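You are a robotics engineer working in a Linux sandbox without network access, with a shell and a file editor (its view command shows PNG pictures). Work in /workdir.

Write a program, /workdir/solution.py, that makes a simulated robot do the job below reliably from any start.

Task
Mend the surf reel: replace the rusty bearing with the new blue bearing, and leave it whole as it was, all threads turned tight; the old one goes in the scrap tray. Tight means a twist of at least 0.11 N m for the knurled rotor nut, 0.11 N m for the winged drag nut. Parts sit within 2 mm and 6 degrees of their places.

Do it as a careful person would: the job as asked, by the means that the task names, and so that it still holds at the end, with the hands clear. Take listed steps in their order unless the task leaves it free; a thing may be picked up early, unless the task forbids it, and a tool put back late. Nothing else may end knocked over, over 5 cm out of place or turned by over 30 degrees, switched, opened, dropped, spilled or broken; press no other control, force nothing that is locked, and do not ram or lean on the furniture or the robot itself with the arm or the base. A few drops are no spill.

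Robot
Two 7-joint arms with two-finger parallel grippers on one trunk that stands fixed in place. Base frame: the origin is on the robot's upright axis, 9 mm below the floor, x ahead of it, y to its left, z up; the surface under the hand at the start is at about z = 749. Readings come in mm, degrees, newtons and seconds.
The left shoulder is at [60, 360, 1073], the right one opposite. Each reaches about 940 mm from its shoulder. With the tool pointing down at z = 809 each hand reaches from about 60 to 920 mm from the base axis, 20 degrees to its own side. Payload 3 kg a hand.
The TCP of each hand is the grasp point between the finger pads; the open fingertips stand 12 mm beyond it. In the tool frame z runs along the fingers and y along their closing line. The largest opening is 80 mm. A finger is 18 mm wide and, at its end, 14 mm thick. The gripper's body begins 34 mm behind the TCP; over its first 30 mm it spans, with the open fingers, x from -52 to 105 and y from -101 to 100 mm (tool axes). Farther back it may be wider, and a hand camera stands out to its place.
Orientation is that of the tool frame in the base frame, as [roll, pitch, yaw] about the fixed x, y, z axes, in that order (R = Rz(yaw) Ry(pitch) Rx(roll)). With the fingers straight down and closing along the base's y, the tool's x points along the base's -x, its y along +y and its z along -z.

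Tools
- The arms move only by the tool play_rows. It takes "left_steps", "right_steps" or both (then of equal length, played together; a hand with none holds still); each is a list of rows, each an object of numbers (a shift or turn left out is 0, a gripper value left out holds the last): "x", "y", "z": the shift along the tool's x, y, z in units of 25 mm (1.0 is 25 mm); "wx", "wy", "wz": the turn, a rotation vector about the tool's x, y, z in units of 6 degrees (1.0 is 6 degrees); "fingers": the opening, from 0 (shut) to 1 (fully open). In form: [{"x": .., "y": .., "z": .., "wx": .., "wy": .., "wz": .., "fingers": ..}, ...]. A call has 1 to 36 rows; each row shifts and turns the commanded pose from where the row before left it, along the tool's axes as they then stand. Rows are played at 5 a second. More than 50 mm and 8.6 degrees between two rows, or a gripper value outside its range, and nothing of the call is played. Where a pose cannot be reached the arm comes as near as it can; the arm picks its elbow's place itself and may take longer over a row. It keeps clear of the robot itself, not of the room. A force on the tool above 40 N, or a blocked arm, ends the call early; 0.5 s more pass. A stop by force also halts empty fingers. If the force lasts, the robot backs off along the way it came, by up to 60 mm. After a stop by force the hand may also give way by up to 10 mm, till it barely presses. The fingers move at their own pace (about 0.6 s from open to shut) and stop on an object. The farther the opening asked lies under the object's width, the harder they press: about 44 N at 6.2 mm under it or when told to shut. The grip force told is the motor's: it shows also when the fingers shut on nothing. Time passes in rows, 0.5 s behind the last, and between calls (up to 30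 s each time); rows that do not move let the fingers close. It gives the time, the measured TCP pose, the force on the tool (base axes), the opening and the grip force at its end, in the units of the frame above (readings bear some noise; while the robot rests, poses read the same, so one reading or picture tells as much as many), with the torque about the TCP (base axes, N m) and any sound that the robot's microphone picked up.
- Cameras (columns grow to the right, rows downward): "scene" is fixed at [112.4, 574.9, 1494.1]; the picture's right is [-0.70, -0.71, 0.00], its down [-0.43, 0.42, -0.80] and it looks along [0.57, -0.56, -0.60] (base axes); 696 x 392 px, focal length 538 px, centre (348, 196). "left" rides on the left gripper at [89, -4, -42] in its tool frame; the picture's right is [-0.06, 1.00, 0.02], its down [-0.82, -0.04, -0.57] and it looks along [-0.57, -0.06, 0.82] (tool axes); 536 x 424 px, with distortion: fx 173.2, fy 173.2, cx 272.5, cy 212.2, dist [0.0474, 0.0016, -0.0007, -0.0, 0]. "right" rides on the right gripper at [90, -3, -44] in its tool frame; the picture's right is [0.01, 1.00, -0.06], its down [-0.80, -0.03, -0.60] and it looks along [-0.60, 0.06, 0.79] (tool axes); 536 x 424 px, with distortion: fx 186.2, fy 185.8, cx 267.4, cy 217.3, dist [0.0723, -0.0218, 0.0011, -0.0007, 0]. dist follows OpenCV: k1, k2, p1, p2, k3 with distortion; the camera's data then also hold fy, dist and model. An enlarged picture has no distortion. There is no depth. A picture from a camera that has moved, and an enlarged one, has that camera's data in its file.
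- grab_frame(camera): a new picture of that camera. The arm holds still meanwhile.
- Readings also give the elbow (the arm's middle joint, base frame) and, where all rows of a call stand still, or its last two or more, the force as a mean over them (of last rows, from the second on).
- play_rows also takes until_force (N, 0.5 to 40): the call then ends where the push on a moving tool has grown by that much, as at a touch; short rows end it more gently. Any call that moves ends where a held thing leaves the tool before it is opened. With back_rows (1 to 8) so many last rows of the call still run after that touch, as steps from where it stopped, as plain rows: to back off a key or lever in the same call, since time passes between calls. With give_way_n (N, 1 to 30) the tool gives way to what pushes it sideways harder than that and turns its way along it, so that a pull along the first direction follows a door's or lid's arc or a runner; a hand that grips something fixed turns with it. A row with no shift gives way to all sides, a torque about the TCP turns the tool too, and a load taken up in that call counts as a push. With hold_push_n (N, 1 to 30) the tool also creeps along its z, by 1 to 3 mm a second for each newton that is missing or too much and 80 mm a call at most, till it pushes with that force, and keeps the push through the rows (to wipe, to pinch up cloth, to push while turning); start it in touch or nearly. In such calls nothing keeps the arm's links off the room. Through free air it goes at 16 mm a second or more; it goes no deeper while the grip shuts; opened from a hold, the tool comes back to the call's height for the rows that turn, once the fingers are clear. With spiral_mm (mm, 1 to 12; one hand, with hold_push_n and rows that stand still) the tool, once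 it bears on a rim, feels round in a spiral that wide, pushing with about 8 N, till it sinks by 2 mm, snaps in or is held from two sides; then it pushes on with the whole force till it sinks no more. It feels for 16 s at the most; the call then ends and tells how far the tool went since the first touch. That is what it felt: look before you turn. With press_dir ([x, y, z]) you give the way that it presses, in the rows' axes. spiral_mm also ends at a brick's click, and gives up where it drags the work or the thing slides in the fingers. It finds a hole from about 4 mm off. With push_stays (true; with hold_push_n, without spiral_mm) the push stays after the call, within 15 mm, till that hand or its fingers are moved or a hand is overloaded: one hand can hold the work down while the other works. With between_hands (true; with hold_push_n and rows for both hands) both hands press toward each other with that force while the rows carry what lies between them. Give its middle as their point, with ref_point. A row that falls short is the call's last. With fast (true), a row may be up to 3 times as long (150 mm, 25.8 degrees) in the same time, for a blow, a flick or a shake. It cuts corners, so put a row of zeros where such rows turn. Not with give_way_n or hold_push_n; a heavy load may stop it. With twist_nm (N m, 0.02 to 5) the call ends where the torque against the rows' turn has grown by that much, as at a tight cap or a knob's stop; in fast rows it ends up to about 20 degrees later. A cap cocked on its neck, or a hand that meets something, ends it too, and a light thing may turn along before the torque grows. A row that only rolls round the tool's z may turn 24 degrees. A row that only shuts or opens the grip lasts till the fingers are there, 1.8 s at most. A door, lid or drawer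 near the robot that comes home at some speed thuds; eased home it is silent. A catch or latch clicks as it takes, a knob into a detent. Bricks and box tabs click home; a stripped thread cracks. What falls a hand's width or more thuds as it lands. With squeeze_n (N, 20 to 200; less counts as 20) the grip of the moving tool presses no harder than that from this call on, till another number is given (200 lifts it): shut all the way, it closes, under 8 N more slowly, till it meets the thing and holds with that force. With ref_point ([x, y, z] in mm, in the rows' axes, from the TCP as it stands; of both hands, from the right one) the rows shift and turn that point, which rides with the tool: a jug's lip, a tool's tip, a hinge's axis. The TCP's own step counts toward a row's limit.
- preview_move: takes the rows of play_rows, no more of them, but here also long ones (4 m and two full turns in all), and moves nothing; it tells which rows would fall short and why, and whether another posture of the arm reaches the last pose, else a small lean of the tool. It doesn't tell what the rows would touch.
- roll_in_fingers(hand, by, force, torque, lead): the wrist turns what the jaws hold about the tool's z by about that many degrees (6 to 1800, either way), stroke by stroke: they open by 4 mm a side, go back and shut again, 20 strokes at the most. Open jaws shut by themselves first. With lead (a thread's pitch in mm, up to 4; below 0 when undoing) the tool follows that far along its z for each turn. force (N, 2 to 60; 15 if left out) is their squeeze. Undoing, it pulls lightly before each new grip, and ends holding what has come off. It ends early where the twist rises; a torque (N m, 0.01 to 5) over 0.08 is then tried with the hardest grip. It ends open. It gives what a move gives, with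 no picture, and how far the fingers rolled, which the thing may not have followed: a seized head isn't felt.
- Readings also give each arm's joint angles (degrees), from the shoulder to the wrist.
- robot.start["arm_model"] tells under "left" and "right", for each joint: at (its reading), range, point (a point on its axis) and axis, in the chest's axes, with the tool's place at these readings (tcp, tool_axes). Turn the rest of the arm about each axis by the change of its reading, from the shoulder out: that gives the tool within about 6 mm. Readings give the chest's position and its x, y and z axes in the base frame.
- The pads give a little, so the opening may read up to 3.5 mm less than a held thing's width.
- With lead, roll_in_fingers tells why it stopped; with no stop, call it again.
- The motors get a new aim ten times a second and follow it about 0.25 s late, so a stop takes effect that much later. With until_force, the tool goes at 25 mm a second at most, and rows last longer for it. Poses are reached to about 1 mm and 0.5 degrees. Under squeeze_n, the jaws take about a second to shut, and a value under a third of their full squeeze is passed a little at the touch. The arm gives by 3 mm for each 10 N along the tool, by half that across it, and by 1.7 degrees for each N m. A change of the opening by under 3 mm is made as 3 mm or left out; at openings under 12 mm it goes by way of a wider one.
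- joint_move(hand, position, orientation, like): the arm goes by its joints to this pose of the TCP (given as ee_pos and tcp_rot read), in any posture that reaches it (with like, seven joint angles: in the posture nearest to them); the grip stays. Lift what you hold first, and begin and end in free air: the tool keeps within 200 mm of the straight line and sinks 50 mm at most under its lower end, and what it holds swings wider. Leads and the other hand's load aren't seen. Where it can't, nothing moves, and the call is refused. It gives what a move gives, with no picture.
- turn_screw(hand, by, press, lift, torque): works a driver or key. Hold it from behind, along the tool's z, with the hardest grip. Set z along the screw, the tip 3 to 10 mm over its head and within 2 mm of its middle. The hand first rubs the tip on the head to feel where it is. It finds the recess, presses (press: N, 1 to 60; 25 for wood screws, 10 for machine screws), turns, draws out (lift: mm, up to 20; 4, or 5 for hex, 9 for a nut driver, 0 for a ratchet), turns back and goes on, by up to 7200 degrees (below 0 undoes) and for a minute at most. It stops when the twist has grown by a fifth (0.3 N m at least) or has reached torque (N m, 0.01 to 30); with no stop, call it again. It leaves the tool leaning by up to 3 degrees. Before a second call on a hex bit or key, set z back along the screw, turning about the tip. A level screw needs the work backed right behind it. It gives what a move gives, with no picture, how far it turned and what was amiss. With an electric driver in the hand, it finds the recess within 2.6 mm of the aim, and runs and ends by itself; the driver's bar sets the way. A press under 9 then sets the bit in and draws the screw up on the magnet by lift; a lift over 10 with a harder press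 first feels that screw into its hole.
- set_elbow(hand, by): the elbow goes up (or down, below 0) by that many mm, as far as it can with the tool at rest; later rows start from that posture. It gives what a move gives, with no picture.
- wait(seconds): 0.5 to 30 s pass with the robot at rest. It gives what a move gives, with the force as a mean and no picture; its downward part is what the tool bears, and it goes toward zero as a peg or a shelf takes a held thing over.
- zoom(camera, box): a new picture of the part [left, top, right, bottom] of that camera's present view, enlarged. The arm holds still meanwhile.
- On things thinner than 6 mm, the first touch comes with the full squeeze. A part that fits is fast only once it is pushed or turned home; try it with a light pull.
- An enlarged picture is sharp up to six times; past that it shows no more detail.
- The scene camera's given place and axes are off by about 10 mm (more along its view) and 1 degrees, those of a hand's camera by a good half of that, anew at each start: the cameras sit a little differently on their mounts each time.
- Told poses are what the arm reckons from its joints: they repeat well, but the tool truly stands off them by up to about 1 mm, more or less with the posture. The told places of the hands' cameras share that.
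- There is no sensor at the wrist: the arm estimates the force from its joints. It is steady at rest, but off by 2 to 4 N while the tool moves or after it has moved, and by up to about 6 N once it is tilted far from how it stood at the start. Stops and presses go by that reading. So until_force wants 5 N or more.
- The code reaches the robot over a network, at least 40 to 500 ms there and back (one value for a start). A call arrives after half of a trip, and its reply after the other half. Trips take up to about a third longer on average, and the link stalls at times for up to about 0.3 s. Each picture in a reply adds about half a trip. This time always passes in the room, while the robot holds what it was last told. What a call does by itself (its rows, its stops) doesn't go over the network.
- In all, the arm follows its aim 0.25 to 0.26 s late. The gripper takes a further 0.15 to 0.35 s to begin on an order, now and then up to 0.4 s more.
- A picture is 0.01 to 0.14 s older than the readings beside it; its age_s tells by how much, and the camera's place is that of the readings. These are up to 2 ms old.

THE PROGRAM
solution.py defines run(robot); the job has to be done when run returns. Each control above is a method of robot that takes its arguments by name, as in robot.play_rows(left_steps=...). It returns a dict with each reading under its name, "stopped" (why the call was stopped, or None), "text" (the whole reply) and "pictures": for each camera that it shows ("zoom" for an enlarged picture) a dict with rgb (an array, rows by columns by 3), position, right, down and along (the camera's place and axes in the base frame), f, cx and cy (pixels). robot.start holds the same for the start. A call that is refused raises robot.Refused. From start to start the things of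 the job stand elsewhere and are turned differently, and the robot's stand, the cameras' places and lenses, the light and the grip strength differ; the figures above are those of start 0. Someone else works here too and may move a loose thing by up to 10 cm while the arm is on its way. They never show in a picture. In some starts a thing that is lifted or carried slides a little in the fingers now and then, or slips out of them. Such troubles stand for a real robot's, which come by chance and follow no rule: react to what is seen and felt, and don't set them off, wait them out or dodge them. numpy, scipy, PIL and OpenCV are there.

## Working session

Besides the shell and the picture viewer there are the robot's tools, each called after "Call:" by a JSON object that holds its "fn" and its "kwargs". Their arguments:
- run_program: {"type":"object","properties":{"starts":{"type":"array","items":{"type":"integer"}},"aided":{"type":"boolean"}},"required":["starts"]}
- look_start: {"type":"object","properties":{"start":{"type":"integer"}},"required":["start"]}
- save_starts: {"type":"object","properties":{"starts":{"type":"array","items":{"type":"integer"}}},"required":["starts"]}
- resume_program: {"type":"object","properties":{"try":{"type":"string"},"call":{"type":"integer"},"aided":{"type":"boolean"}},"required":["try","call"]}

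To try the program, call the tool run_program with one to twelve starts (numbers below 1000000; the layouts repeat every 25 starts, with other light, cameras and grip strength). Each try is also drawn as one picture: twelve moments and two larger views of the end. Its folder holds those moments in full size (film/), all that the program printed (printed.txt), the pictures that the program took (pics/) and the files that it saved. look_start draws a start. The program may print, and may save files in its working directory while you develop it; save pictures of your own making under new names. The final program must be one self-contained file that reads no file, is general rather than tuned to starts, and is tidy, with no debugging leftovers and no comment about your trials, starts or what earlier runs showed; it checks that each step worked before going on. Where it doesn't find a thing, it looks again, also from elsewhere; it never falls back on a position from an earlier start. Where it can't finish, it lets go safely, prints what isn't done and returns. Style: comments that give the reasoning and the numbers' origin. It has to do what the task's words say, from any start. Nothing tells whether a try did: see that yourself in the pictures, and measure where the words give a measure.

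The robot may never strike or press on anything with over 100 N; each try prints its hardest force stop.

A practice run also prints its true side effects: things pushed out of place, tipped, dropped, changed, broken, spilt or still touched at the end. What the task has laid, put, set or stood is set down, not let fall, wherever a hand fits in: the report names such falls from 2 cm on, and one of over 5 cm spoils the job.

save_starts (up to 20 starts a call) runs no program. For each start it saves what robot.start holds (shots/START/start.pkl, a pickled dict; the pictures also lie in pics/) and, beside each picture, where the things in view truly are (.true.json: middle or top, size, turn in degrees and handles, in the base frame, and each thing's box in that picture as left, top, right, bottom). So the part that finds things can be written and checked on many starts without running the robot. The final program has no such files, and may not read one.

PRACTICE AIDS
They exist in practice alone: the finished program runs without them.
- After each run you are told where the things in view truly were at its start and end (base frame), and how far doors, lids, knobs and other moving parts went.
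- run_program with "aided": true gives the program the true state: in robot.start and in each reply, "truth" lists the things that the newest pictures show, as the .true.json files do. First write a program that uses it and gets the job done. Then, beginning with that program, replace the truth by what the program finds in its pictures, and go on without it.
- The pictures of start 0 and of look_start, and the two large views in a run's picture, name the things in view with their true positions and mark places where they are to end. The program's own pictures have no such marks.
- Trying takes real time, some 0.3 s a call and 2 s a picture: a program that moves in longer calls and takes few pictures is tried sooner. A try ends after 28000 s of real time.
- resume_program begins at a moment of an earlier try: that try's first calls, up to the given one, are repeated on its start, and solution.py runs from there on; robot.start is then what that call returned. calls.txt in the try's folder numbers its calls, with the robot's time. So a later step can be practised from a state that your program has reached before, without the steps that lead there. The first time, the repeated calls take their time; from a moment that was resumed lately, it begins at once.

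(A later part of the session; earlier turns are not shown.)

Call:
{"fn": "run_program", "kwargs": {"starts": [0,2,4,6,7,8,9,11], "aided": true}}

```text
start 0: the program ran to its end; ended at 859 s after 417 calls; force stops 0; side effects: none; picture: runs/053_start0/film.png
truly, at the start (base frame, mm): blue bearing middle [453.0, 65.0, 754.0], turned -21.0 degrees; surf reel rotor middle [607.0, 84.0, 861.0], turned -89.0 degrees; surf reel spool middle [599.0, 84.0, 881.0], turned -89.0 degrees; winged drag nut middle [599.0, 84.0, 915.0], turned -89.0 degrees; scrap tray top [666.0, -88.0, 753.0], turned -97.0 degrees
truly, at the end (base frame, mm): blue bearing middle [599.0, 84.0, 849.0], turned -4.0 degrees; bearing retainer middle [388.0, 34.0, 754.0], turned -107.0 degrees; surf reel rotor middle [407.0, 225.0, 777.0], turned -90.0 degrees; clicker gear middle [479.0, 4.0, 752.0], turned 0.0 degrees; red spool shim middle [478.0, 194.0, 751.0], turned 0.0 degrees; surf reel spool middle [389.0, 125.0, 773.0], turned -90.0 degrees; knurled rotor nut middle [468.0, 255.0, 755.0], turned 46.0 degrees; winged drag nut middle [479.0, 124.0, 758.0], turned 180.0 degrees; rusty bearing middle [665.0, -88.0, 758.0], turned -110.0 degrees; scrap tray top [666.0, -88.0, 753.0], turned -97.0 degrees; twin grip handle middle [428.0, -635.0, 764.0], turned -101.0 degrees; brass drive gear middle [428.0, -517.0, 754.0], turned -64.0 degrees; pinion gear middle [479.0, -505.0, 756.0], turned -137.0 degrees; scrap tray middle [666.0, -88.0, 760.0], turned -97.0 degrees
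axis [598.7  84.1 749.6] slack 0.00 91.0 1.0 left
   touch dz -0.64 [-2.8  3.7  7.6]
STUCK fit the blue bearing the blue bearing won't go home
0:21 1:40 2:189 3:220 4:232 5:263 6:293 7:560 8:604 9:644 10:729 11:790

start 2: the program ran to its end; ended at 766 s after 370 calls; force stops 0; side effects: surf retainer on the floor; picture: runs/053_start2/film.png
truly, at the start (base frame, mm): blue bearing middle [625.0, -136.0, 742.0], turned 97.0 degrees; surf reel rotor middle [755.0, -117.0, 849.0], turned -91.0 degrees; surf reel spool middle [746.0, -117.0, 869.0], turned -91.0 degrees; winged drag nut middle [746.0, -117.0, 904.0], turned 61.0 degrees; scrap tray top [743.0, -273.0, 741.0], turned -87.0 degrees; red pawl middle [723.0, 106.0, 741.0], turned 62.0 degrees; pawl spring middle [762.0, 146.0, 741.0], turned 160.0 degrees; pawl spring middle [789.0, 229.0, 741.0], turned -114.0 degrees; bronze click wheel middle [674.0, 273.0, 740.0], turned -59.0 degrees; red pawl middle [734.0, 272.0, 741.0], turned 16.0 degrees; fly reel spool middle [868.0, 170.0, 757.0], turned -89.0 degrees
truly, at the end (base frame, mm): blue bearing middle [625.0, -136.0, 742.0], turned 97.0 degrees; bearing retainer middle [500.0, 236.0, 2.0], turned -65.0 degrees; surf reel rotor middle [564.0, -35.0, 765.0], turned -89.0 degrees; clicker gear middle [626.0, -267.0, 740.0], turned -180.0 degrees; red spool shim middle [626.0, -67.0, 739.0], turned -180.0 degrees; surf reel spool middle [536.0, -137.0, 761.0], turned -90.0 degrees; knurled rotor nut middle [566.0, -286.0, 743.0], turned -135.0 degrees; winged drag nut middle [607.0, -197.0, 746.0], turned 0.0 degrees; rusty bearing middle [746.0, -117.0, 831.0], turned -91.0 degrees; scrap tray top [743.0,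 -273.0, 741.0], turned -87.0 degrees; scrap tray middle [743.0, -273.0, 748.0], turned -87.0 degrees; red pawl middle [723.0, 106.0, 741.0], turned 62.0 degrees
axis [ 746.4 -116.8  738.2] slack 0.23 61.0 -1.5 right
   touch dz -0.41 [ 0.4 -0.2  3.4]
STUCK take off the retainer the right arm can't get to [ 900. -212.  928.]
0:26 1:47 2:192 3:223 4:234 5:265 6:297 7:577 8:657

start 4: the program ran to its end; ended at 883 s after 426 calls; force stops 0; side effects: none; picture: runs/053_start4/film.png
truly, at the start (base frame, mm): blue bearing middle [756.0, 271.0, 737.0], turned 171.0 degrees; surf reel rotor middle [778.0, 163.0, 844.0], turned -83.0 degrees; surf reel spool middle [770.0, 162.0, 864.0], turned -83.0 degrees; winged drag nut middle [770.0, 162.0, 898.0], turned -83.0 degrees; scrap tray top [699.0, -6.0, 736.0], turned -68.0 degrees; scrap tray middle [699.0, -6.0, 743.0], turned -68.0 degrees
truly, at the end (base frame, mm): blue bearing middle [770.0, 162.0, 829.0], turned -107.0 degrees; bearing retainer middle [521.0, 121.0, 737.0], turned -95.0 degrees; surf reel rotor middle [619.0, 331.0, 760.0], turned -90.0 degrees; clicker gear middle [580.0, 262.0, 735.0], turned 0.0 degrees; red spool shim middle [641.0, 261.0, 734.0], turned 0.0 degrees; surf reel spool middle [611.0, 111.0, 756.0], turned -90.0 degrees; knurled rotor nut middle [531.0, 192.0, 738.0], turned 45.0 degrees; winged drag nut middle [651.0, 191.0, 741.0], turned 180.0 degrees; rusty bearing middle [697.0, -6.0, 741.0], turned 115.0 degrees; scrap tray top [699.0, -6.0, 736.0], turned -68.0 degrees; scrap tray middle [699.0, -6.0, 743.0], turned -68.0 degrees
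axis [769.7 161.8 732.1] slack 0.00 97.0 7.0 left
   touch dz -0.72 [-0.6  1.5  2.9]
STUCK fit the blue bearing the blue bearing won't go home
0:25 1:47 2:202 3:234 4:245 5:277 6:308 7:576 8:620 9:655 10:739 11:804

start 6: the program ran to its end; ended at 840 s after 415 calls; force stops 0; side effects: none; picture: runs/053_start6/film.png
truly, at the start (base frame, mm): blue bearing middle [640.0, 92.0, 745.0], turned 73.0 degrees; surf reel rotor middle [538.0, 3.0, 852.0], turned -92.0 degrees; surf reel spool middle [530.0, 4.0, 872.0], turned -92.0 degrees; winged drag nut middle [530.0, 4.0, 907.0], turned 86.0 degrees; scrap tray top [476.0, -134.0, 743.0], turned -118.0 degrees; pawl spring middle [555.0, 265.0, 744.0], turned -150.0 degrees; red pawl middle [487.0, 296.0, 744.0], turned -14.0 degrees; pawl spring middle [555.0, 370.0, 744.0], turned 169.0 degrees; red pawl middle [479.0, 392.0, 744.0], turned -27.0 degrees; bronze click wheel middle [488.0, 436.0, 743.0], turned -97.0 degrees
truly, at the end (base frame, mm): blue bearing middle [530.0, 4.0, 839.0], turned 164.0 degrees; bearing retainer middle [281.0, 53.0, 745.0], turned -67.0 degrees; surf reel rotor middle [367.0, -185.0, 768.0], turned -89.0 degrees; clicker gear middle [300.0, -76.0, 743.0], turned 177.0 degrees; red spool shim middle [361.0, -107.0, 742.0], turned -179.0 degrees; surf reel spool middle [370.0, 44.0, 764.0], turned -90.0 degrees; knurled rotor nut middle [279.0, -17.0, 746.0], turned -151.0 degrees; winged drag nut middle [410.0, -36.0, 749.0], turned 0.0 degrees; rusty bearing middle [474.0, -135.0, 749.0], turned -153.0 degrees; scrap tray top [476.0, -134.0, 743.0], turned -118.0 degrees; scrap tray middle [476.0, -134.0, 751.0], turned -118.0 degrees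; wooden grip middle [471.0, 495.0, 752.0], turned -120.0 degrees
axis [530.    3.4 739.9] slack 1.48 86.0 -1.5 right
   touch dz 0.02 [-0.8 -0.8  4.5]
STUCK fit the blue bearing the blue bearing won't go home
0:22 1:43 2:162 3:191 4:202 5:236 6:271 7:539 8:586 9:624 10:700 11:766

start 7: the program ran to its end; ended at 1015 s after 511 calls; force stops 0; side effects: none; picture: runs/053_start7/film.png
truly, at the start (base frame, mm): blue bearing middle [615.0, -114.0, 745.0], turned 43.0 degrees; surf reel rotor middle [793.0, -79.0, 851.0], turned -85.0 degrees; surf reel spool middle [785.0, -80.0, 872.0], turned -85.0 degrees; winged drag nut middle [785.0, -80.0, 908.0], turned -112.0 degrees; scrap tray top [705.0, 85.0, 743.0], turned -166.0 degrees; scrap tray middle [705.0, 85.0, 750.0], turned -166.0 degrees; red pawl middle [721.0, 208.0, 743.0], turned 2.0 degrees; bronze click wheel middle [672.0, 314.0, 743.0], turned -89.0 degrees
truly, at the end (base frame, mm): 
axis [784.9 -79.8 740.4] slack 1.69 68.0 5.0 right
   touch dz -0.71 [1.3 1.1 5.6]
STUCK fit the blue bearing the blue bearing won't go home
0:24 1:45 2:196 3:229 4:241 5:276 6:312 7:683 8:756 9:793 10:876 11:948

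start 8: the program ran to its end; ended at 1283 s after 601 calls; force stops 0; side effects: none; picture: runs/053_start8/film.png
truly, at the start (base frame, mm): blue bearing middle [670.0, 123.0, 746.0], turned -48.0 degrees; surf reel rotor middle [640.0, 13.0, 852.0], turned -89.0 degrees; surf reel spool middle [632.0, 13.0, 873.0], turned -89.0 degrees; winged drag nut middle [632.0, 13.0, 907.0], turned -89.0 degrees; scrap tray top [581.0, -152.0, 744.0], turned -83.0 degrees; scrap tray middle [581.0, -152.0, 751.0], turned -83.0 degrees; gear bridge middle [476.0, -456.0, 777.0], turned -46.0 degrees; red pawl middle [536.0, 300.0, 744.0], turned 27.0 degrees; red pawl middle [575.0, 341.0, 744.0], turned 19.0 degrees
truly, at the end (base frame, mm): surf reel rotor middle [640.0, 12.0, 852.0], turned -90.0 degrees; clicker gear middle [451.0, 122.0, 743.0], turned -1.0 degrees; red spool shim middle [512.0, 122.0, 743.0], turned 0.0 degrees; surf reel spool middle [472.0, -27.0, 765.0], turned -90.0 degrees; knurled rotor nut middle [632.0, 13.0, 853.0], turned -10.0 degrees; winged drag nut middle [511.0, 52.0, 750.0], turned 180.0 degrees; rusty bearing middle [580.0, -152.0, 750.0], turned 106.0 degrees; scrap tray top [581.0, -152.0, 744.0], turned -83.0 degrees; scrap tray middle [581.0, -152.0, 751.0], turned -83.0 degrees; brass drive gear middle [457.0, -572.0, 745.0], turned -122.0 degrees
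axis [631.7  12.5 741.9] slack 0.00 91.0 1.0 left
   touch dz -1.43 [-0.7 -1.   3.7]
STUCK refit and tighten the rotor nut the rotor nut doesn't get tight
0:23 1:48 2:197 3:228 4:240 5:272 6:306 7:582 8:626 9:663 10:740 11:804 12:874 13:922 14:963

start 9: the program ran to its end; ended at 866 s after 422 calls; force stops 0; side effects: none; picture: runs/053_start9/film.png
truly, at the start (base frame, mm): blue bearing middle [695.0, 79.0, 745.0], turned 93.0 degrees; surf reel rotor middle [771.0, -83.0, 851.0], turned -90.0 degrees; surf reel spool middle [762.0, -83.0, 872.0], turned -90.0 degrees; winged drag nut middle [762.0, -83.0, 907.0], turned 22.0 degrees; scrap tray top [767.0, -237.0, 743.0], turned -123.0 degrees
truly, at the end (base frame, mm): blue bearing middle [763.0, -83.0, 840.0], turned 122.0 degrees; bearing retainer middle [632.0, 17.0, 744.0], turned -78.0 degrees; surf reel rotor middle [520.0, -152.0, 767.0], turned -89.0 degrees; clicker gear middle [582.0, -53.0, 742.0], turned -179.0 degrees; red spool shim middle [641.0, -53.0, 742.0], turned -179.0 degrees; surf reel spool middle [603.0, -203.0, 764.0], turned -90.0 degrees; knurled rotor nut middle [532.0, -83.0, 746.0], turned -141.0 degrees; winged drag nut middle [643.0, -123.0, 749.0], turned 180.0 degrees; rusty bearing middle [765.0, -238.0, 749.0], turned -54.0 degrees; scrap tray top [767.0, -237.0, 743.0], turned -123.0 degrees; scrap tray middle [767.0, -237.0, 750.0], turned -123.0 degrees
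axis [762.3 -83.8 739.7] slack 1.52 23.0 0.5 right
   touch dz 0.07 [-1.  -1.2  5.7]
STUCK fit the blue bearing the blue bearing won't go home
0:24 1:54 2:167 3:200 4:211 5:242 6:273 7:563 8:606 9:642 10:720 11:784

start 11: the program ran to its end; ended at 841 s after 420 calls; force stops 0; side effects: none; picture: runs/053_start11/film.png
truly, at the start (base frame, mm): blue bearing middle [662.0, 402.0, 752.0], turned -20.0 degrees; surf reel rotor middle [794.0, 155.0, 859.0], turned -86.0 degrees; surf reel spool middle [786.0, 154.0, 879.0], turned -86.0 degrees; winged drag nut middle [786.0, 154.0, 915.0], turned 108.0 degrees; scrap tray top [582.0, 244.0, 751.0], turned 108.0 degrees; scrap tray middle [582.0, 244.0, 758.0], turned 108.0 degrees; red pawl middle [695.0, 434.0, 751.0], turned 34.0 degrees
truly, at the end (base frame, mm): blue bearing middle [786.0, 154.0, 848.0], turned -15.0 degrees; bearing retainer middle [587.0, 394.0, 752.0], turned -67.0 degrees; surf reel rotor middle [613.0, 3.0, 775.0], turned -91.0 degrees; clicker gear middle [676.0, 34.0, 750.0], turned 0.0 degrees; red spool shim middle [656.0, 334.0, 749.0], turned 3.0 degrees; surf reel spool middle [596.0, 104.0, 771.0], turned -89.0 degrees; knurled rotor nut middle [515.0, 144.0, 753.0], turned 32.0 degrees; winged drag nut middle [665.0, 164.0, 756.0], turned 180.0 degrees; rusty bearing middle [580.0, 244.0, 756.0], turned 164.0 degrees; scrap tray top [582.0, 244.0, 751.0], turned 108.0 degrees; scrap tray middle [582.0, 244.0, 758.0], turned 108.0 degrees
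axis [785.9 153.7 747.7] slack 1.52 108.0 4.0 left
   touch dz -0.04 [-0.5  0.9  4.7]
STUCK fit the blue bearing the blue bearing won't go home
0:24 1:53 2:169 3:200 4:211 5:243 6:274 7:539 8:589 9:625 10:704 11:767
```

```bash
cd /workdir; for s in 0 4 6; do echo "#### $s"; awk '/===== 12/,/===== 13/' runs/053_start$s/trace.txt | cut -c1-230 | tail -32; done
```

```text
#### 0
    grip blue bearing 200 -> True #390 t=813.3 l at=[-145.5  -19.1    0.1] y=-15 l=0 w=20.3 g=44 F=[-2.3 -0.8  3.1] Tz=0.41 j=[ 14. 136.  18.  37.] err=[0.4 0.  0.1] nud=[ 0.1  0.7 -0.4]
  pick blue bearing -15.0 -> True #390 t=813.3 l at=[-145.9  -19.     0. ] y=-15 l=0 w=20.3 g=44 F=[-2.3 -0.8  3.1] Tz=0.41 j=[ 14. 136.  18.  37.] err=[0.4 0.  0.1] nud=[ 0.1  0.7 -0.4]
  fetch blue bearing -> None #390 t=813.3 l at=[-145.9  -19.     0. ] y=-15 l=0 w=20.3 g=44 F=[-2.3 -0.8  3.1] Tz=0.41 j=[ 14. 136.  18.  37.] err=[0.4 0.  0.1] nud=[ 0.1  0.7 -0.4]
    move 1.0 0.0 -> True #392 t=817.5 l at=[  0.2   0.3 168.9] y=1 l=0 w=20.3 g=43 F=[0.4 2.7 1.8] Tz=0.32 j=[ 18. 114.  48.  34.] err=[ 0.2  0.3 -0.1] nud=[ 0.1  0.7 -0.4]
    feel -> True #392 t=817.5 l at=[  0.2   0.3 168.9] y=1 l=0 w=20.3 g=43 F=[0.4 2.7 1.8] Tz=0.32 j=[ 18. 114.  48.  34.] err=[ 0.2  0.3 -0.1] nud=[ 0.1  0.7 -0.4]
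  travel 1.0 0.0 -> True #392 t=817.5 l at=[  0.2   0.3 168.9] y=1 l=0 w=20.3 g=43 F=[0.4 2.7 1.8] Tz=0.32 j=[ 18. 114.  48.  34.] err=[ 0.2  0.3 -0.1] nud=[ 0.1  0.7 -0.4]
   TRUTH None blue bearing [-145.7  -19.1    4.4] -> [  0.3  -0.1 173.4] -5.0 0
    move -> True #395 t=819.3 l at=[  0.2   0.4 168.9] y=1 l=0 w=20.3 g=44 F=[0.5 2.7 1.9] Tz=0.34 j=[ 18. 114.  48.  34.] err=[ 0.2  0.3 -0.1] nud=[-0.   0.5 -0.3]
    move -> True #396 t=820.1 l at=[  0.2   0.4 168.9] y=1 l=0 w=20.3 g=44 F=[0.6 2.5 1.8] Tz=0.31 j=[ 18. 114.  48.  34.] err=[ 0.1  0.4 -0.1] nud=[-0.1  0.3 -0.2]
    move -> True #397 t=820.9 l at=[ -0.3  -0.2 169. ] y=1 l=0 w=20.3 g=44 F=[0.2 2.7 1.2] Tz=0.18 j=[ 18. 114.  48.  34.] err=[-0.4 -0.3 -0. ] nud=[-0.2 -0.  -0.1]
    move -> True #398 t=821.6 l at=[ -0.3  -0.2 169. ] y=1 l=0 w=20.3 g=44 F=[0.3 2.6 1.2] Tz=0.19 j=[ 18. 114.  48.  34.] err=[-0.3 -0.3 -0. ] nud=[ 0.   0.2 -0.1]
    move -> True #399 t=822.4 l at=[  0.3   0.4 168.8] y=1 l=0 w=20.3 g=44 F=[0.3 1.9 2.1] Tz=0.27 j=[ 18. 114.  48.  34.] err=[ 0.3  0.3 -0.2] nud=[ 0.2  0.4 -0.1]
    move -> True #400 t=823.2 l at=[  0.3   0.3 168.8] y=1 l=0 w=20.3 g=44 F=[0.2 2.  2. ] Tz=0.28 j=[ 18. 114.  48.  34.] err=[ 0.3  0.3 -0.2] nud=[0.  0.2 0.1]
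    settle -> None #400 t=823.2 l at=[  0.3   0.3 168.8] y=1 l=0 w=20.3 g=44 F=[0.2 2.  2. ] Tz=0.28 j=[ 18. 114.  48.  34.] err=[ 0.3  0.3 -0.2] nud=[0.  0.2 0.1]
    move 1.0 0.0 -> True #401 t=825.0 l at=[  0.1  -0.2 159.7] y=1 l=0 w=20.3 g=45 F=[ 1.6 -0.2  1.7] Tz=0.38 j=[ 18. 114.  46.  34.] err=[ 0.1 -0.2 -0.3] nud=[0.  0.2 0.1]
    feel -> True #401 t=825.0 l at=[  0.1  -0.2 159.7] y=1 l=0 w=20.3 g=45 F=[ 1.6 -0.2  1.7] Tz=0.38 j=[ 18. 114.  46.  34.] err=[ 0.1 -0.2 -0.3] nud=[0.  0.2 0.1]
    move 1.0 0.0 -> True #402 t=827.7 l at=[ -0.2   0.2 119.7] y=1 l=0 w=20.3 g=44 F=[-0.6 -0.5  3.7] Tz=0.1 j=[ 17. 115.  42.  35.] err=[-0.1  0.2 -0.1] nud=[0.  0.2 0.1]
    feel -> True #402 t=827.7 l at=[ -0.2   0.2 119.7] y=1 l=0 w=20.3 g=44 F=[-0.6 -0.5  3.7] Tz=0.1 j=[ 17. 115.  42.  35.] err=[-0.1  0.2 -0.1] nud=[0.  0.2 0.1]
    move -29.0 0 -> True #403 t=829.1 l at=[  0.1   0.3 118.7] y=-29 l=0 w=20.3 g=44 F=[-1.8  1.9  4.7] Tz=0.12 j=[ 22. 115.  42.   8.] err=[0.1 0.3 2.2] nud=[0.  0.2 0.1]
    move 1.0 0 -> True #404 t=830.5 l at=[  0.    0.  117.8] y=1 l=0 w=20.3 g=44 F=[-2.1  0.1  6.1] Tz=0.09 j=[ 16. 115.  41.  35.] err=[0.  0.1 1.8] nud=[0.  0.2 0.1]
    move -29.0 0 -> True #405 t=831.8 l at=[  0.    0.3 117.3] y=-29 l=0 w=20.3 g=44 F=[-3.3  1.1  4.8] Tz=0.41 j=[ 21. 115.  41.   7.] err=[0.  0.3 1.8] nud=[0.  0.2 0.1]
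    move 1.0 0 -> True #406 t=833.2 l at=[  0.    0.3 117. ] y=1 l=0 w=20.3 g=44 F=[0.1 2.1 3.8] Tz=0.19 j=[ 16. 115.  41.  35.] err=[0.  0.2 1.5] nud=[0.  0.2 0.1]
    move -> True #407 t=834.0 l at=[  0.    0.3 117. ] y=1 l=0 w=20.3 g=44 F=[0.6 1.4 1.5] Tz=0.25 j=[ 16. 115.  41.  35.] err=[0.  0.2 0. ] nud=[0.  0.2 0.1]
    move -132.1 -40 -> True #411 t=845.7 l at=[  0.3   0.3 136.2] y=-132 l=-40 w=14.2 g=0 F=[ 1.4 -0.5  2.3] Tz=0.36 j=[ 24. 115.  58. -53.] err=[0.3 0.3 0.2] nud=[0.  0.2 0.1]
    feel -> True #411 t=845.7 l at=[  0.3   0.3 136.2] y=-132 l=-40 w=14.2 g=0 F=[ 1.4 -0.5  2.3] Tz=0.36 j=[ 24. 115.  58. -53.] err=[0.3 0.3 0.2] nud=[0.  0.2 0.1]
  travel -132.1 -40 14 -> True #411 t=845.7 l at=[  0.3   0.3 136.2] y=-132 l=-40 w=14.2 g=0 F=[ 1.4 -0.5  2.3] Tz=0.36 j=[ 24. 115.  58. -53.] err=[0.3 0.3 0.2] nud=[0.  0.2 0.1]
    settle 0.5 -> None #411 t=845.7 l at=[  0.3   0.3 136.2] y=-132 l=-40 w=14.2 g=0 F=[ 1.4 -0.5  2.3] Tz=0.36 j=[ 24. 115.  58. -53.] err=[0.3 0.3 0.2] nud=[0.  0.2 0.1]
    move -> True #412 t=850.2 l at=[  0.6  -0.8 104.9] y=-132 l=-40 w=14.7 g=2 F=[-1.3  3.2 19.5] Tz=0.4 j=[ 23. 114.  57. -49.] err=[ 0.6 -0.8  7.9] nud=[0.  0.2 0.1]
    move -> True #413 t=851.0 l at=[  0.6  -0.8 104.7] y=-132 l=-40 w=14.7 g=2 F=[-0.5  2.7 17.7] Tz=0.41 j=[ 23. 114.  57. -49.] err=[ 0.6 -0.8  7.3] nud=[0.  0.2 0.1]
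    move -> True #414 t=852.2 l at=[  0.5   0.3 189.9] y=-132 l=-40 w=14.2 g=0 F=[0.  1.3 1.4] Tz=0.01 j=[ 26. 115.  60. -58.] err=[ 0.5  0.3 -0.1] nud=[0.  0.2 0.1]
  travel 0.0 -> True #415 t=857.7 l at=[-139.6   -2.8  350.3] y=0 l=0 w=14.2 g=0 F=[ 0.9 -0.9  1.8] Tz=0.05 j=[ 37. 126.  67.  27.] err=[ 0.3 -0.3  0.3] nud=[0.  0.2 0.1]
   TRUTH None blue bearing [  0.3  -0.1 173.4] -> [ 0.3 -0.1 99.4] -4.0 3
#### 4
    move 7.0 0.0 -> True #398 t=837.8 l at=[  0.   -0.5 169.6] y=7 l=0 w=20.9 g=41 F=[ 0.8 -1.3  0.2] Tz=0.16 j=[33. 76. 63. 36.] err=[ 0.  -0.4  0.6] nud=[-0.6  0.2  0.5]
    feel -> True #398 t=837.8 l at=[  0.   -0.5 169.6] y=7 l=0 w=20.9 g=41 F=[ 0.8 -1.3  0.2] Tz=0.16 j=[33. 76. 63. 36.] err=[ 0.  -0.4  0.6] nud=[-0.6  0.2  0.5]
  travel 7.0 0.0 -> True #398 t=837.8 l at=[  0.   -0.5 169.6] y=7 l=0 w=20.9 g=41 F=[ 0.8 -1.3  0.2] Tz=0.16 j=[33. 76. 63. 36.] err=[ 0.  -0.4  0.6] nud=[-0.6  0.2  0.5]
   TRUTH None blue bearing [-13.7 109.2   4.9] -> [  0.3   0.2 174.9] -107.0 0
    move -> True #401 t=839.7 l at=[  0.   -0.3 169.4] y=7 l=0 w=20.9 g=40 F=[ 0.9 -1.3 -0.1] Tz=0.15 j=[33. 76. 63. 36.] err=[ 0.  -0.3  0.4] nud=[-0.6  0.4  0.3]
    move -> True #402 t=840.5 l at=[ -0.8   0.4 169.3] y=7 l=0 w=20.9 g=40 F=[ 0.9 -1.4 -0.2] Tz=0.1 j=[33. 77. 63. 36.] err=[-0.8  0.4  0.3] nud=[-0.7  0.6  0.1]
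    move -> True #403 t=841.4 l at=[ -0.1  -0.3 168.2] y=7 l=0 w=20.9 g=40 F=[ 0.7 -1.5  0.2] Tz=0.11 j=[33. 76. 63. 36.] err=[-0.1 -0.2 -0.8] nud=[-0.1  0.3 -0.2]
    move -> True #404 t=842.2 l at=[  0.6   0.2 169.2] y=7 l=0 w=20.9 g=40 F=[ 0.9 -1.8 -0.3] Tz=0.13 j=[33. 76. 63. 36.] err=[0.6 0.2 0.2] nud=[-0.1  0.4  0.4]
    move -> True #405 t=843.0 l at=[ -0.3  -0.2 169.1] y=7 l=0 w=20.9 g=40 F=[ 0.9 -1.4 -0.2] Tz=0.16 j=[33. 76. 63. 36.] err=[-0.2 -0.2  0.1] nud=[-0.5  0.3  0.3]
    move -> True #406 t=843.8 l at=[ -0.3  -0.2 168.9] y=7 l=0 w=20.9 g=40 F=[ 1.  -1.5 -0.3] Tz=0.15 j=[33. 76. 63. 36.] err=[-0.3 -0.2 -0.1] nud=[-0.3  0.4  0.2]
    settle -> None #406 t=843.8 l at=[ -0.3  -0.2 168.9] y=7 l=0 w=20.9 g=40 F=[ 1.  -1.5 -0.3] Tz=0.15 j=[33. 76. 63. 36.] err=[-0.3 -0.2 -0.1] nud=[-0.3  0.4  0.2]
    move 7.0 0.0 -> True #407 t=845.6 l at=[  0.2   0.4 159.5] y=7 l=0 w=20.9 g=40 F=[ 0.7 -0.7  0. ] Tz=0.2 j=[33. 77. 62. 36.] err=[ 0.2  0.4 -0.5] nud=[-0.3  0.4  0.2]
    feel -> True #407 t=845.6 l at=[  0.2   0.4 159.5] y=7 l=0 w=20.9 g=40 F=[ 0.7 -0.7  0. ] Tz=0.2 j=[33. 77. 62. 36.] err=[ 0.2  0.4 -0.5] nud=[-0.3  0.4  0.2]
    move 7.0 0.0 -> True #408 t=848.4 l at=[ -0.1   0.2 120. ] y=7 l=0 w=20.9 g=40 F=[0.  1.4 0.6] Tz=0.29 j=[31. 77. 59. 36.] err=[-0.   0.2  0.2] nud=[-0.3  0.4  0.2]
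    feel -> True #408 t=848.4 l at=[ -0.1   0.2 120. ] y=7 l=0 w=20.9 g=40 F=[0.  1.4 0.6] Tz=0.29 j=[31. 77. 59. 36.] err=[-0.   0.2  0.2] nud=[-0.3  0.4  0.2]
    move -23.0 0 -> True #409 t=849.8 l at=[  0.1  -0.5 118.7] y=-23 l=0 w=20.9 g=39 F=[-0.9  2.   4.2] Tz=0.07 j=[36. 77. 60.  9.] err=[ 0.1 -0.5  2.2] nud=[-0.3  0.4  0.2]
    move 7.0 0 -> True #410 t=851.3 l at=[  0.1   0.  117.6] y=7 l=0 w=20.9 g=39 F=[-1.1  0.9  3.9] Tz=0.11 j=[31. 78. 58. 36.] err=[0.1 0.  1.6] nud=[-0.3  0.4  0.2]
    move -23.0 0 -> True #411 t=852.7 l at=[ -0.1  -0.3 117.1] y=-23 l=0 w=20.9 g=40 F=[-0.9  1.6  4.2] Tz=-0.05 j=[36. 77. 59.  9.] err=[-0.1 -0.3  1.6] nud=[-0.3  0.4  0.2]
    move 7.0 0 -> True #412 t=854.1 l at=[ -0.1  -0.1 116.4] y=7 l=0 w=20.9 g=40 F=[-0.8 -0.2  1.8] Tz=0.11 j=[31. 78. 58. 37.] err=[-0.1 -0.1  0.9] nud=[-0.3  0.4  0.2]
    move -> True #413 t=854.9 l at=[ -0.1  -0.1 116.4] y=7 l=0 w=20.9 g=40 F=[ 0.1 -0.8  0.3] Tz=0.13 j=[31. 78. 58. 37.] err=[-0.1 -0.1  0. ] nud=[-0.3  0.4  0.2]
    move -120.6 -40 -> True #417 t=867.8 l at=[  0.1  -0.  136.2] y=-121 l=-40 w=14.1 g=0 F=[ 0.4 -0.7  1.4] Tz=0.1 j=[ 35.  81.  71. -60.] err=[ 0.1 -0.1  0.2] nud=[-0.3  0.4  0.2]
    feel -> True #417 t=867.8 l at=[  0.1  -0.  136.2] y=-121 l=-40 w=14.1 g=0 F=[ 0.4 -0.7  1.4] Tz=0.1 j=[ 35.  81.  71. -60.] err=[ 0.1 -0.1  0.2] nud=[-0.3  0.4  0.2]
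  travel -120.6 -40 14 -> True #417 t=867.8 l at=[  0.1  -0.  136.2] y=-121 l=-40 w=14.1 g=0 F=[ 0.4 -0.7  1.4] Tz=0.1 j=[ 35.  81.  71. -60.] err=[ 0.1 -0.1  0.2] nud=[-0.3  0.4  0.2]
    settle 0.5 -> None #417 t=867.8 l at=[  0.1  -0.  136.2] y=-121 l=-40 w=14.1 g=0 F=[ 0.4 -0.7  1.4] Tz=0.1 j=[ 35.  81.  71. -60.] err=[ 0.1 -0.1  0.2] nud=[-0.3  0.4  0.2]
    move -> True #418 t=872.4 l at=[  0.8  -0.2 103.6] y=-121 l=-40 w=14.4 g=2 F=[-1.7  2.  13. ] Tz=0.32 j=[ 33.  80.  70. -59.] err=[ 0.8 -0.2  6.6] nud=[-0.3  0.4  0.2]
    move -> True #419 t=873.2 l at=[  1.    0.1 102.5] y=-121 l=-40 w=14.4 g=2 F=[-1.6  0.4 12.6] Tz=0.31 j=[ 33.  80.  70. -59.] err=[1.  0.1 6.4] nud=[-0.3  0.4  0.2]
    move -> True #420 t=874.0 l at=[  1.    0.1 102. ] y=-121 l=-40 w=14.4 g=2 F=[-2.1  2.8 13.9] Tz=0.34 j=[ 33.  80.  70. -59.] err=[1.1 0.1 7. ] nud=[-0.3  0.4  0.2]
    move -> True #421 t=874.8 l at=[  0.8  -0.3 101.3] y=-121 l=-40 w=14.4 g=2 F=[-2.1  2.4 12.9] Tz=0.33 j=[ 33.  80.  70. -59.] err=[ 0.8 -0.3  6.8] nud=[-0.3  0.4  0.2]
    move -> True #422 t=875.6 l at=[  0.8  -0.3 101.2] y=-121 l=-40 w=14.4 g=2 F=[-2.   2.3 13. ] Tz=0.33 j=[ 33.  80.  70. -59.] err=[ 0.9 -0.2  7.4] nud=[-0.3  0.4  0.2]
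    move -> True #423 t=876.8 l at=[ -0.4   0.3 189.5] y=-121 l=-40 w=14.1 g=0 F=[ 1.  -0.1 -0.7] Tz=-0.03 j=[ 37.  82.  74. -64.] err=[-0.3  0.3 -0.5] nud=[-0.3  0.4  0.2]
  travel 0.0 -> True #424 t=882.2 l at=[-139.3  -16.6  349.3] y=0 l=0 w=14.1 g=0 F=[ 1.2  0.2 -0.1] Tz=0.04 j=[ 48. 103.  68.  28.] err=[-0.3  0.4 -0.7] nud=[-0.3  0.4  0.2]
   TRUTH None blue bearing [  0.3   0.2 174.9] -> [ 0.3  0.2 96.9] -107.0 2
#### 6
    grip blue bearing 200 -> True #388 t=793.1 r at=[110.2  88.    0.4] y=-90 l=0 w=21.0 g=35 F=[ 0.2 -0.5  1.8] Tz=0.22 j=[118.  71.  67. 101.] err=[-0.5 -0.2  0.5] nud=[-0.5  0.5  0.2]
  pick blue bearing -90.0 -> True #388 t=793.1 r at=[110.2  88.2  -0. ] y=-90 l=0 w=21.0 g=35 F=[ 0.2 -0.5  1.8] Tz=0.22 j=[118.  71.  67. 101.] err=[-0.5 -0.2  0.5] nud=[-0.5  0.5  0.2]
  fetch blue bearing -> None #388 t=793.1 r at=[110.2  88.2  -0. ] y=-90 l=0 w=21.0 g=35 F=[ 0.2 -0.5  1.8] Tz=0.22 j=[118.  71.  67. 101.] err=[-0.5 -0.2  0.5] nud=[-0.5  0.5  0.2]
    move -1.5 0.0 -> True #390 t=798.8 r at=[  0.2  -0.2 169.4] y=-2 l=0 w=21.0 g=35 F=[-0.8  0.9  0.3] Tz=0.35 j=[108. 113.  61.   7.] err=[ 0.2 -0.2  0.4] nud=[-0.5  0.5  0.2]
    feel -> True #390 t=798.8 r at=[  0.2  -0.2 169.4] y=-2 l=0 w=21.0 g=35 F=[-0.8  0.9  0.3] Tz=0.35 j=[108. 113.  61.   7.] err=[ 0.2 -0.2  0.4] nud=[-0.5  0.5  0.2]
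  travel -1.5 0.0 -> True #390 t=798.8 r at=[  0.2  -0.2 169.4] y=-2 l=0 w=21.0 g=35 F=[-0.8  0.9  0.3] Tz=0.35 j=[108. 113.  61.   7.] err=[ 0.2 -0.2  0.4] nud=[-0.5  0.5  0.2]
   TRUTH None blue bearing [110.   88.6   5.1] -> [  0.   -0.4 174.1] 161.0 0
    move -> True #393 t=800.7 r at=[  0.1  -0.2 169.4] y=-2 l=0 w=21.0 g=35 F=[-0.8  1.1  0.1] Tz=0.34 j=[108. 113.  61.   7.] err=[ 0.1 -0.1  0.4] nud=[-0.5  0.6 -0. ]
    move -> True #394 t=801.4 r at=[ -0.3  -0.1 168.6] y=-2 l=0 w=21.0 g=35 F=[-0.9  1.2  0.2] Tz=0.26 j=[108. 113.  61.   7.] err=[-0.3 -0.  -0.4] nud=[-0.6  0.7 -0.3]
    move -> True #395 t=802.2 r at=[ -0.3  -0.1 168.7] y=-2 l=0 w=21.0 g=35 F=[-1.   1.2  0.1] Tz=0.27 j=[108. 113.  61.   7.] err=[-0.3 -0.1 -0.3] nud=[-0.4  0.7 -0.1]
    move -> True #396 t=802.9 r at=[ -0.3  -0.1 168.7] y=-2 l=0 w=21.0 g=35 F=[-1.1  1.2  0.2] Tz=0.26 j=[108. 113.  61.   7.] err=[-0.3 -0.  -0.3] nud=[-0.2  0.8  0.2]
    move -> True #397 t=803.7 r at=[ -0.3  -0.1 168.7] y=-2 l=0 w=21.0 g=35 F=[-1.2  1.2  0.3] Tz=0.26 j=[108. 113.  61.   7.] err=[-0.3 -0.1 -0.3] nud=[0.  0.8 0.4]
    move -> True #398 t=804.4 r at=[  0.3   0.7 169.4] y=-2 l=0 w=21.0 g=35 F=[-0.6  0.8 -0.2] Tz=0.15 j=[108. 113.  62.   7.] err=[0.3 0.7 0.4] nud=[0.2 0.9 0.6]
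    settle -> None #398 t=804.4 r at=[  0.3   0.7 169.4] y=-2 l=0 w=21.0 g=35 F=[-0.6  0.8 -0.2] Tz=0.15 j=[108. 113.  62.   7.] err=[0.3 0.7 0.4] nud=[0.2 0.9 0.6]
    move -1.5 0.0 -> True #399 t=806.2 r at=[  0.4   0.8 160.6] y=-2 l=0 w=21.0 g=35 F=[-0.1  0.1 -0.6] Tz=0.16 j=[109. 113.  61.   7.] err=[0.4 0.8 0.6] nud=[0.2 0.9 0.6]
    feel -> True #399 t=806.2 r at=[  0.4   0.8 160.6] y=-2 l=0 w=21.0 g=35 F=[-0.1  0.1 -0.6] Tz=0.16 j=[109. 113.  61.   7.] err=[0.4 0.8 0.6] nud=[0.2 0.9 0.6]
    move -1.5 0.0 -> True #400 t=809.0 r at=[  0.4   0.2 120.4] y=-2 l=0 w=21.0 g=35 F=[ 0.  -0.7  0.3] Tz=0.28 j=[114. 113.  58.   5.] err=[0.4 0.3 0.6] nud=[0.2 0.9 0.6]
    feel -> True #400 t=809.0 r at=[  0.4   0.2 120.4] y=-2 l=0 w=21.0 g=35 F=[ 0.  -0.7  0.3] Tz=0.28 j=[114. 113.  58.   5.] err=[0.4 0.3 0.6] nud=[0.2 0.9 0.6]
    move 28.5 0 -> True #401 t=810.3 r at=[  0.3   0.4 118.9] y=28 l=0 w=21.0 g=35 F=[-1.6 -0.2  4.1] Tz=0.14 j=[117. 114.  54. -24.] err=[0.3 0.4 2.4] nud=[0.2 0.9 0.6]
    move -1.5 0 -> True #402 t=811.7 r at=[  0.5  -0.1 118.2] y=-2 l=0 w=21.0 g=35 F=[-1.1  0.7  4.3] Tz=0.18 j=[114. 114.  57.   4.] err=[ 0.5 -0.   2.2] nud=[0.2 0.9 0.6]
    move 28.5 0 -> True #403 t=813.0 r at=[  0.2   0.3 117.5] y=28 l=0 w=21.0 g=35 F=[0.  0.3 1.8] Tz=0.15 j=[117. 114.  55. -23.] err=[0.2 0.4 2. ] nud=[0.2 0.9 0.6]
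    move -1.5 0 -> True #404 t=814.4 r at=[  0.5   0.  117.1] y=-2 l=0 w=21.0 g=35 F=[-0.2  0.7  3.3] Tz=0.21 j=[114. 114.  57.   4.] err=[0.5 0.1 1.6] nud=[0.2 0.9 0.6]
    move -> True #405 t=815.2 r at=[  0.5   0.  117.1] y=-2 l=0 w=21.0 g=35 F=[ 0.7  1.3 -1.2] Tz=0.2 j=[114. 114.  57.   4.] err=[0.5 0.1 0. ] nud=[0.2 0.9 0.6]
    move 142.7 -40 -> True #409 t=826.8 r at=[  0.1   0.1 135.9] y=143 l=-40 w=14.0 g=0 F=[-0.7 -1.3 -0.4] Tz=0.25 j=[115. 122.  33. -94.] err=[ 0.1  0.1 -0.1] nud=[0.2 0.9 0.6]
    feel -> True #409 t=826.8 r at=[  0.1   0.1 135.9] y=143 l=-40 w=14.0 g=0 F=[-0.7 -1.3 -0.4] Tz=0.25 j=[115. 122.  33. -94.] err=[ 0.1  0.1 -0.1] nud=[0.2 0.9 0.6]
  travel 142.7 -40 14 -> True #409 t=826.8 r at=[  0.1   0.1 135.9] y=143 l=-40 w=14.0 g=0 F=[-0.7 -1.3 -0.4] Tz=0.25 j=[115. 122.  33. -94.] err=[ 0.1  0.1 -0.1] nud=[0.2 0.9 0.6]
    settle 0.5 -> None #409 t=826.8 r at=[  0.1   0.1 135.9] y=143 l=-40 w=14.0 g=0 F=[-0.7 -1.3 -0.4] Tz=0.25 j=[115. 122.  33. -94.] err=[ 0.1  0.1 -0.1] nud=[0.2 0.9 0.6]
    move -> True #410 t=831.4 r at=[  0.9   0.8 104.2] y=143 l=-40 w=14.6 g=2 F=[-3.3 -3.1 18. ] Tz=-0.02 j=[119. 121.  30. -92.] err=[0.9 0.8 7.2] nud=[0.2 0.9 0.6]
    move -> True #411 t=832.1 r at=[  0.9   0.8 104.2] y=143 l=-40 w=14.6 g=3 F=[-3.3 -3.1 17.7] Tz=-0.02 j=[119. 121.  30. -92.] err=[0.9 0.8 7.5] nud=[0.2 0.9 0.6]
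    move -> True #412 t=833.3 r at=[  0.4  -0.2 190.6] y=143 l=-40 w=14.0 g=0 F=[ 0.1  2.6 -0.8] Tz=-0.17 j=[109. 122.  37. -96.] err=[ 0.4 -0.2  0.7] nud=[0.2 0.9 0.6]
  travel 0.0 -> True #413 t=839.2 r at=[-139.4    4.   350.6] y=0 l=0 w=14.0 g=0 F=[-0.6  1.6 -0.9] Tz=-0.03 j=[ 69. 124.  76.  20.] err=[0.6 0.3 0.6] nud=[0.2 0.9 0.6]
   TRUTH None blue bearing [  0.   -0.4 174.1] -> [ 0.   0.6 99.1] 164.0 1
```

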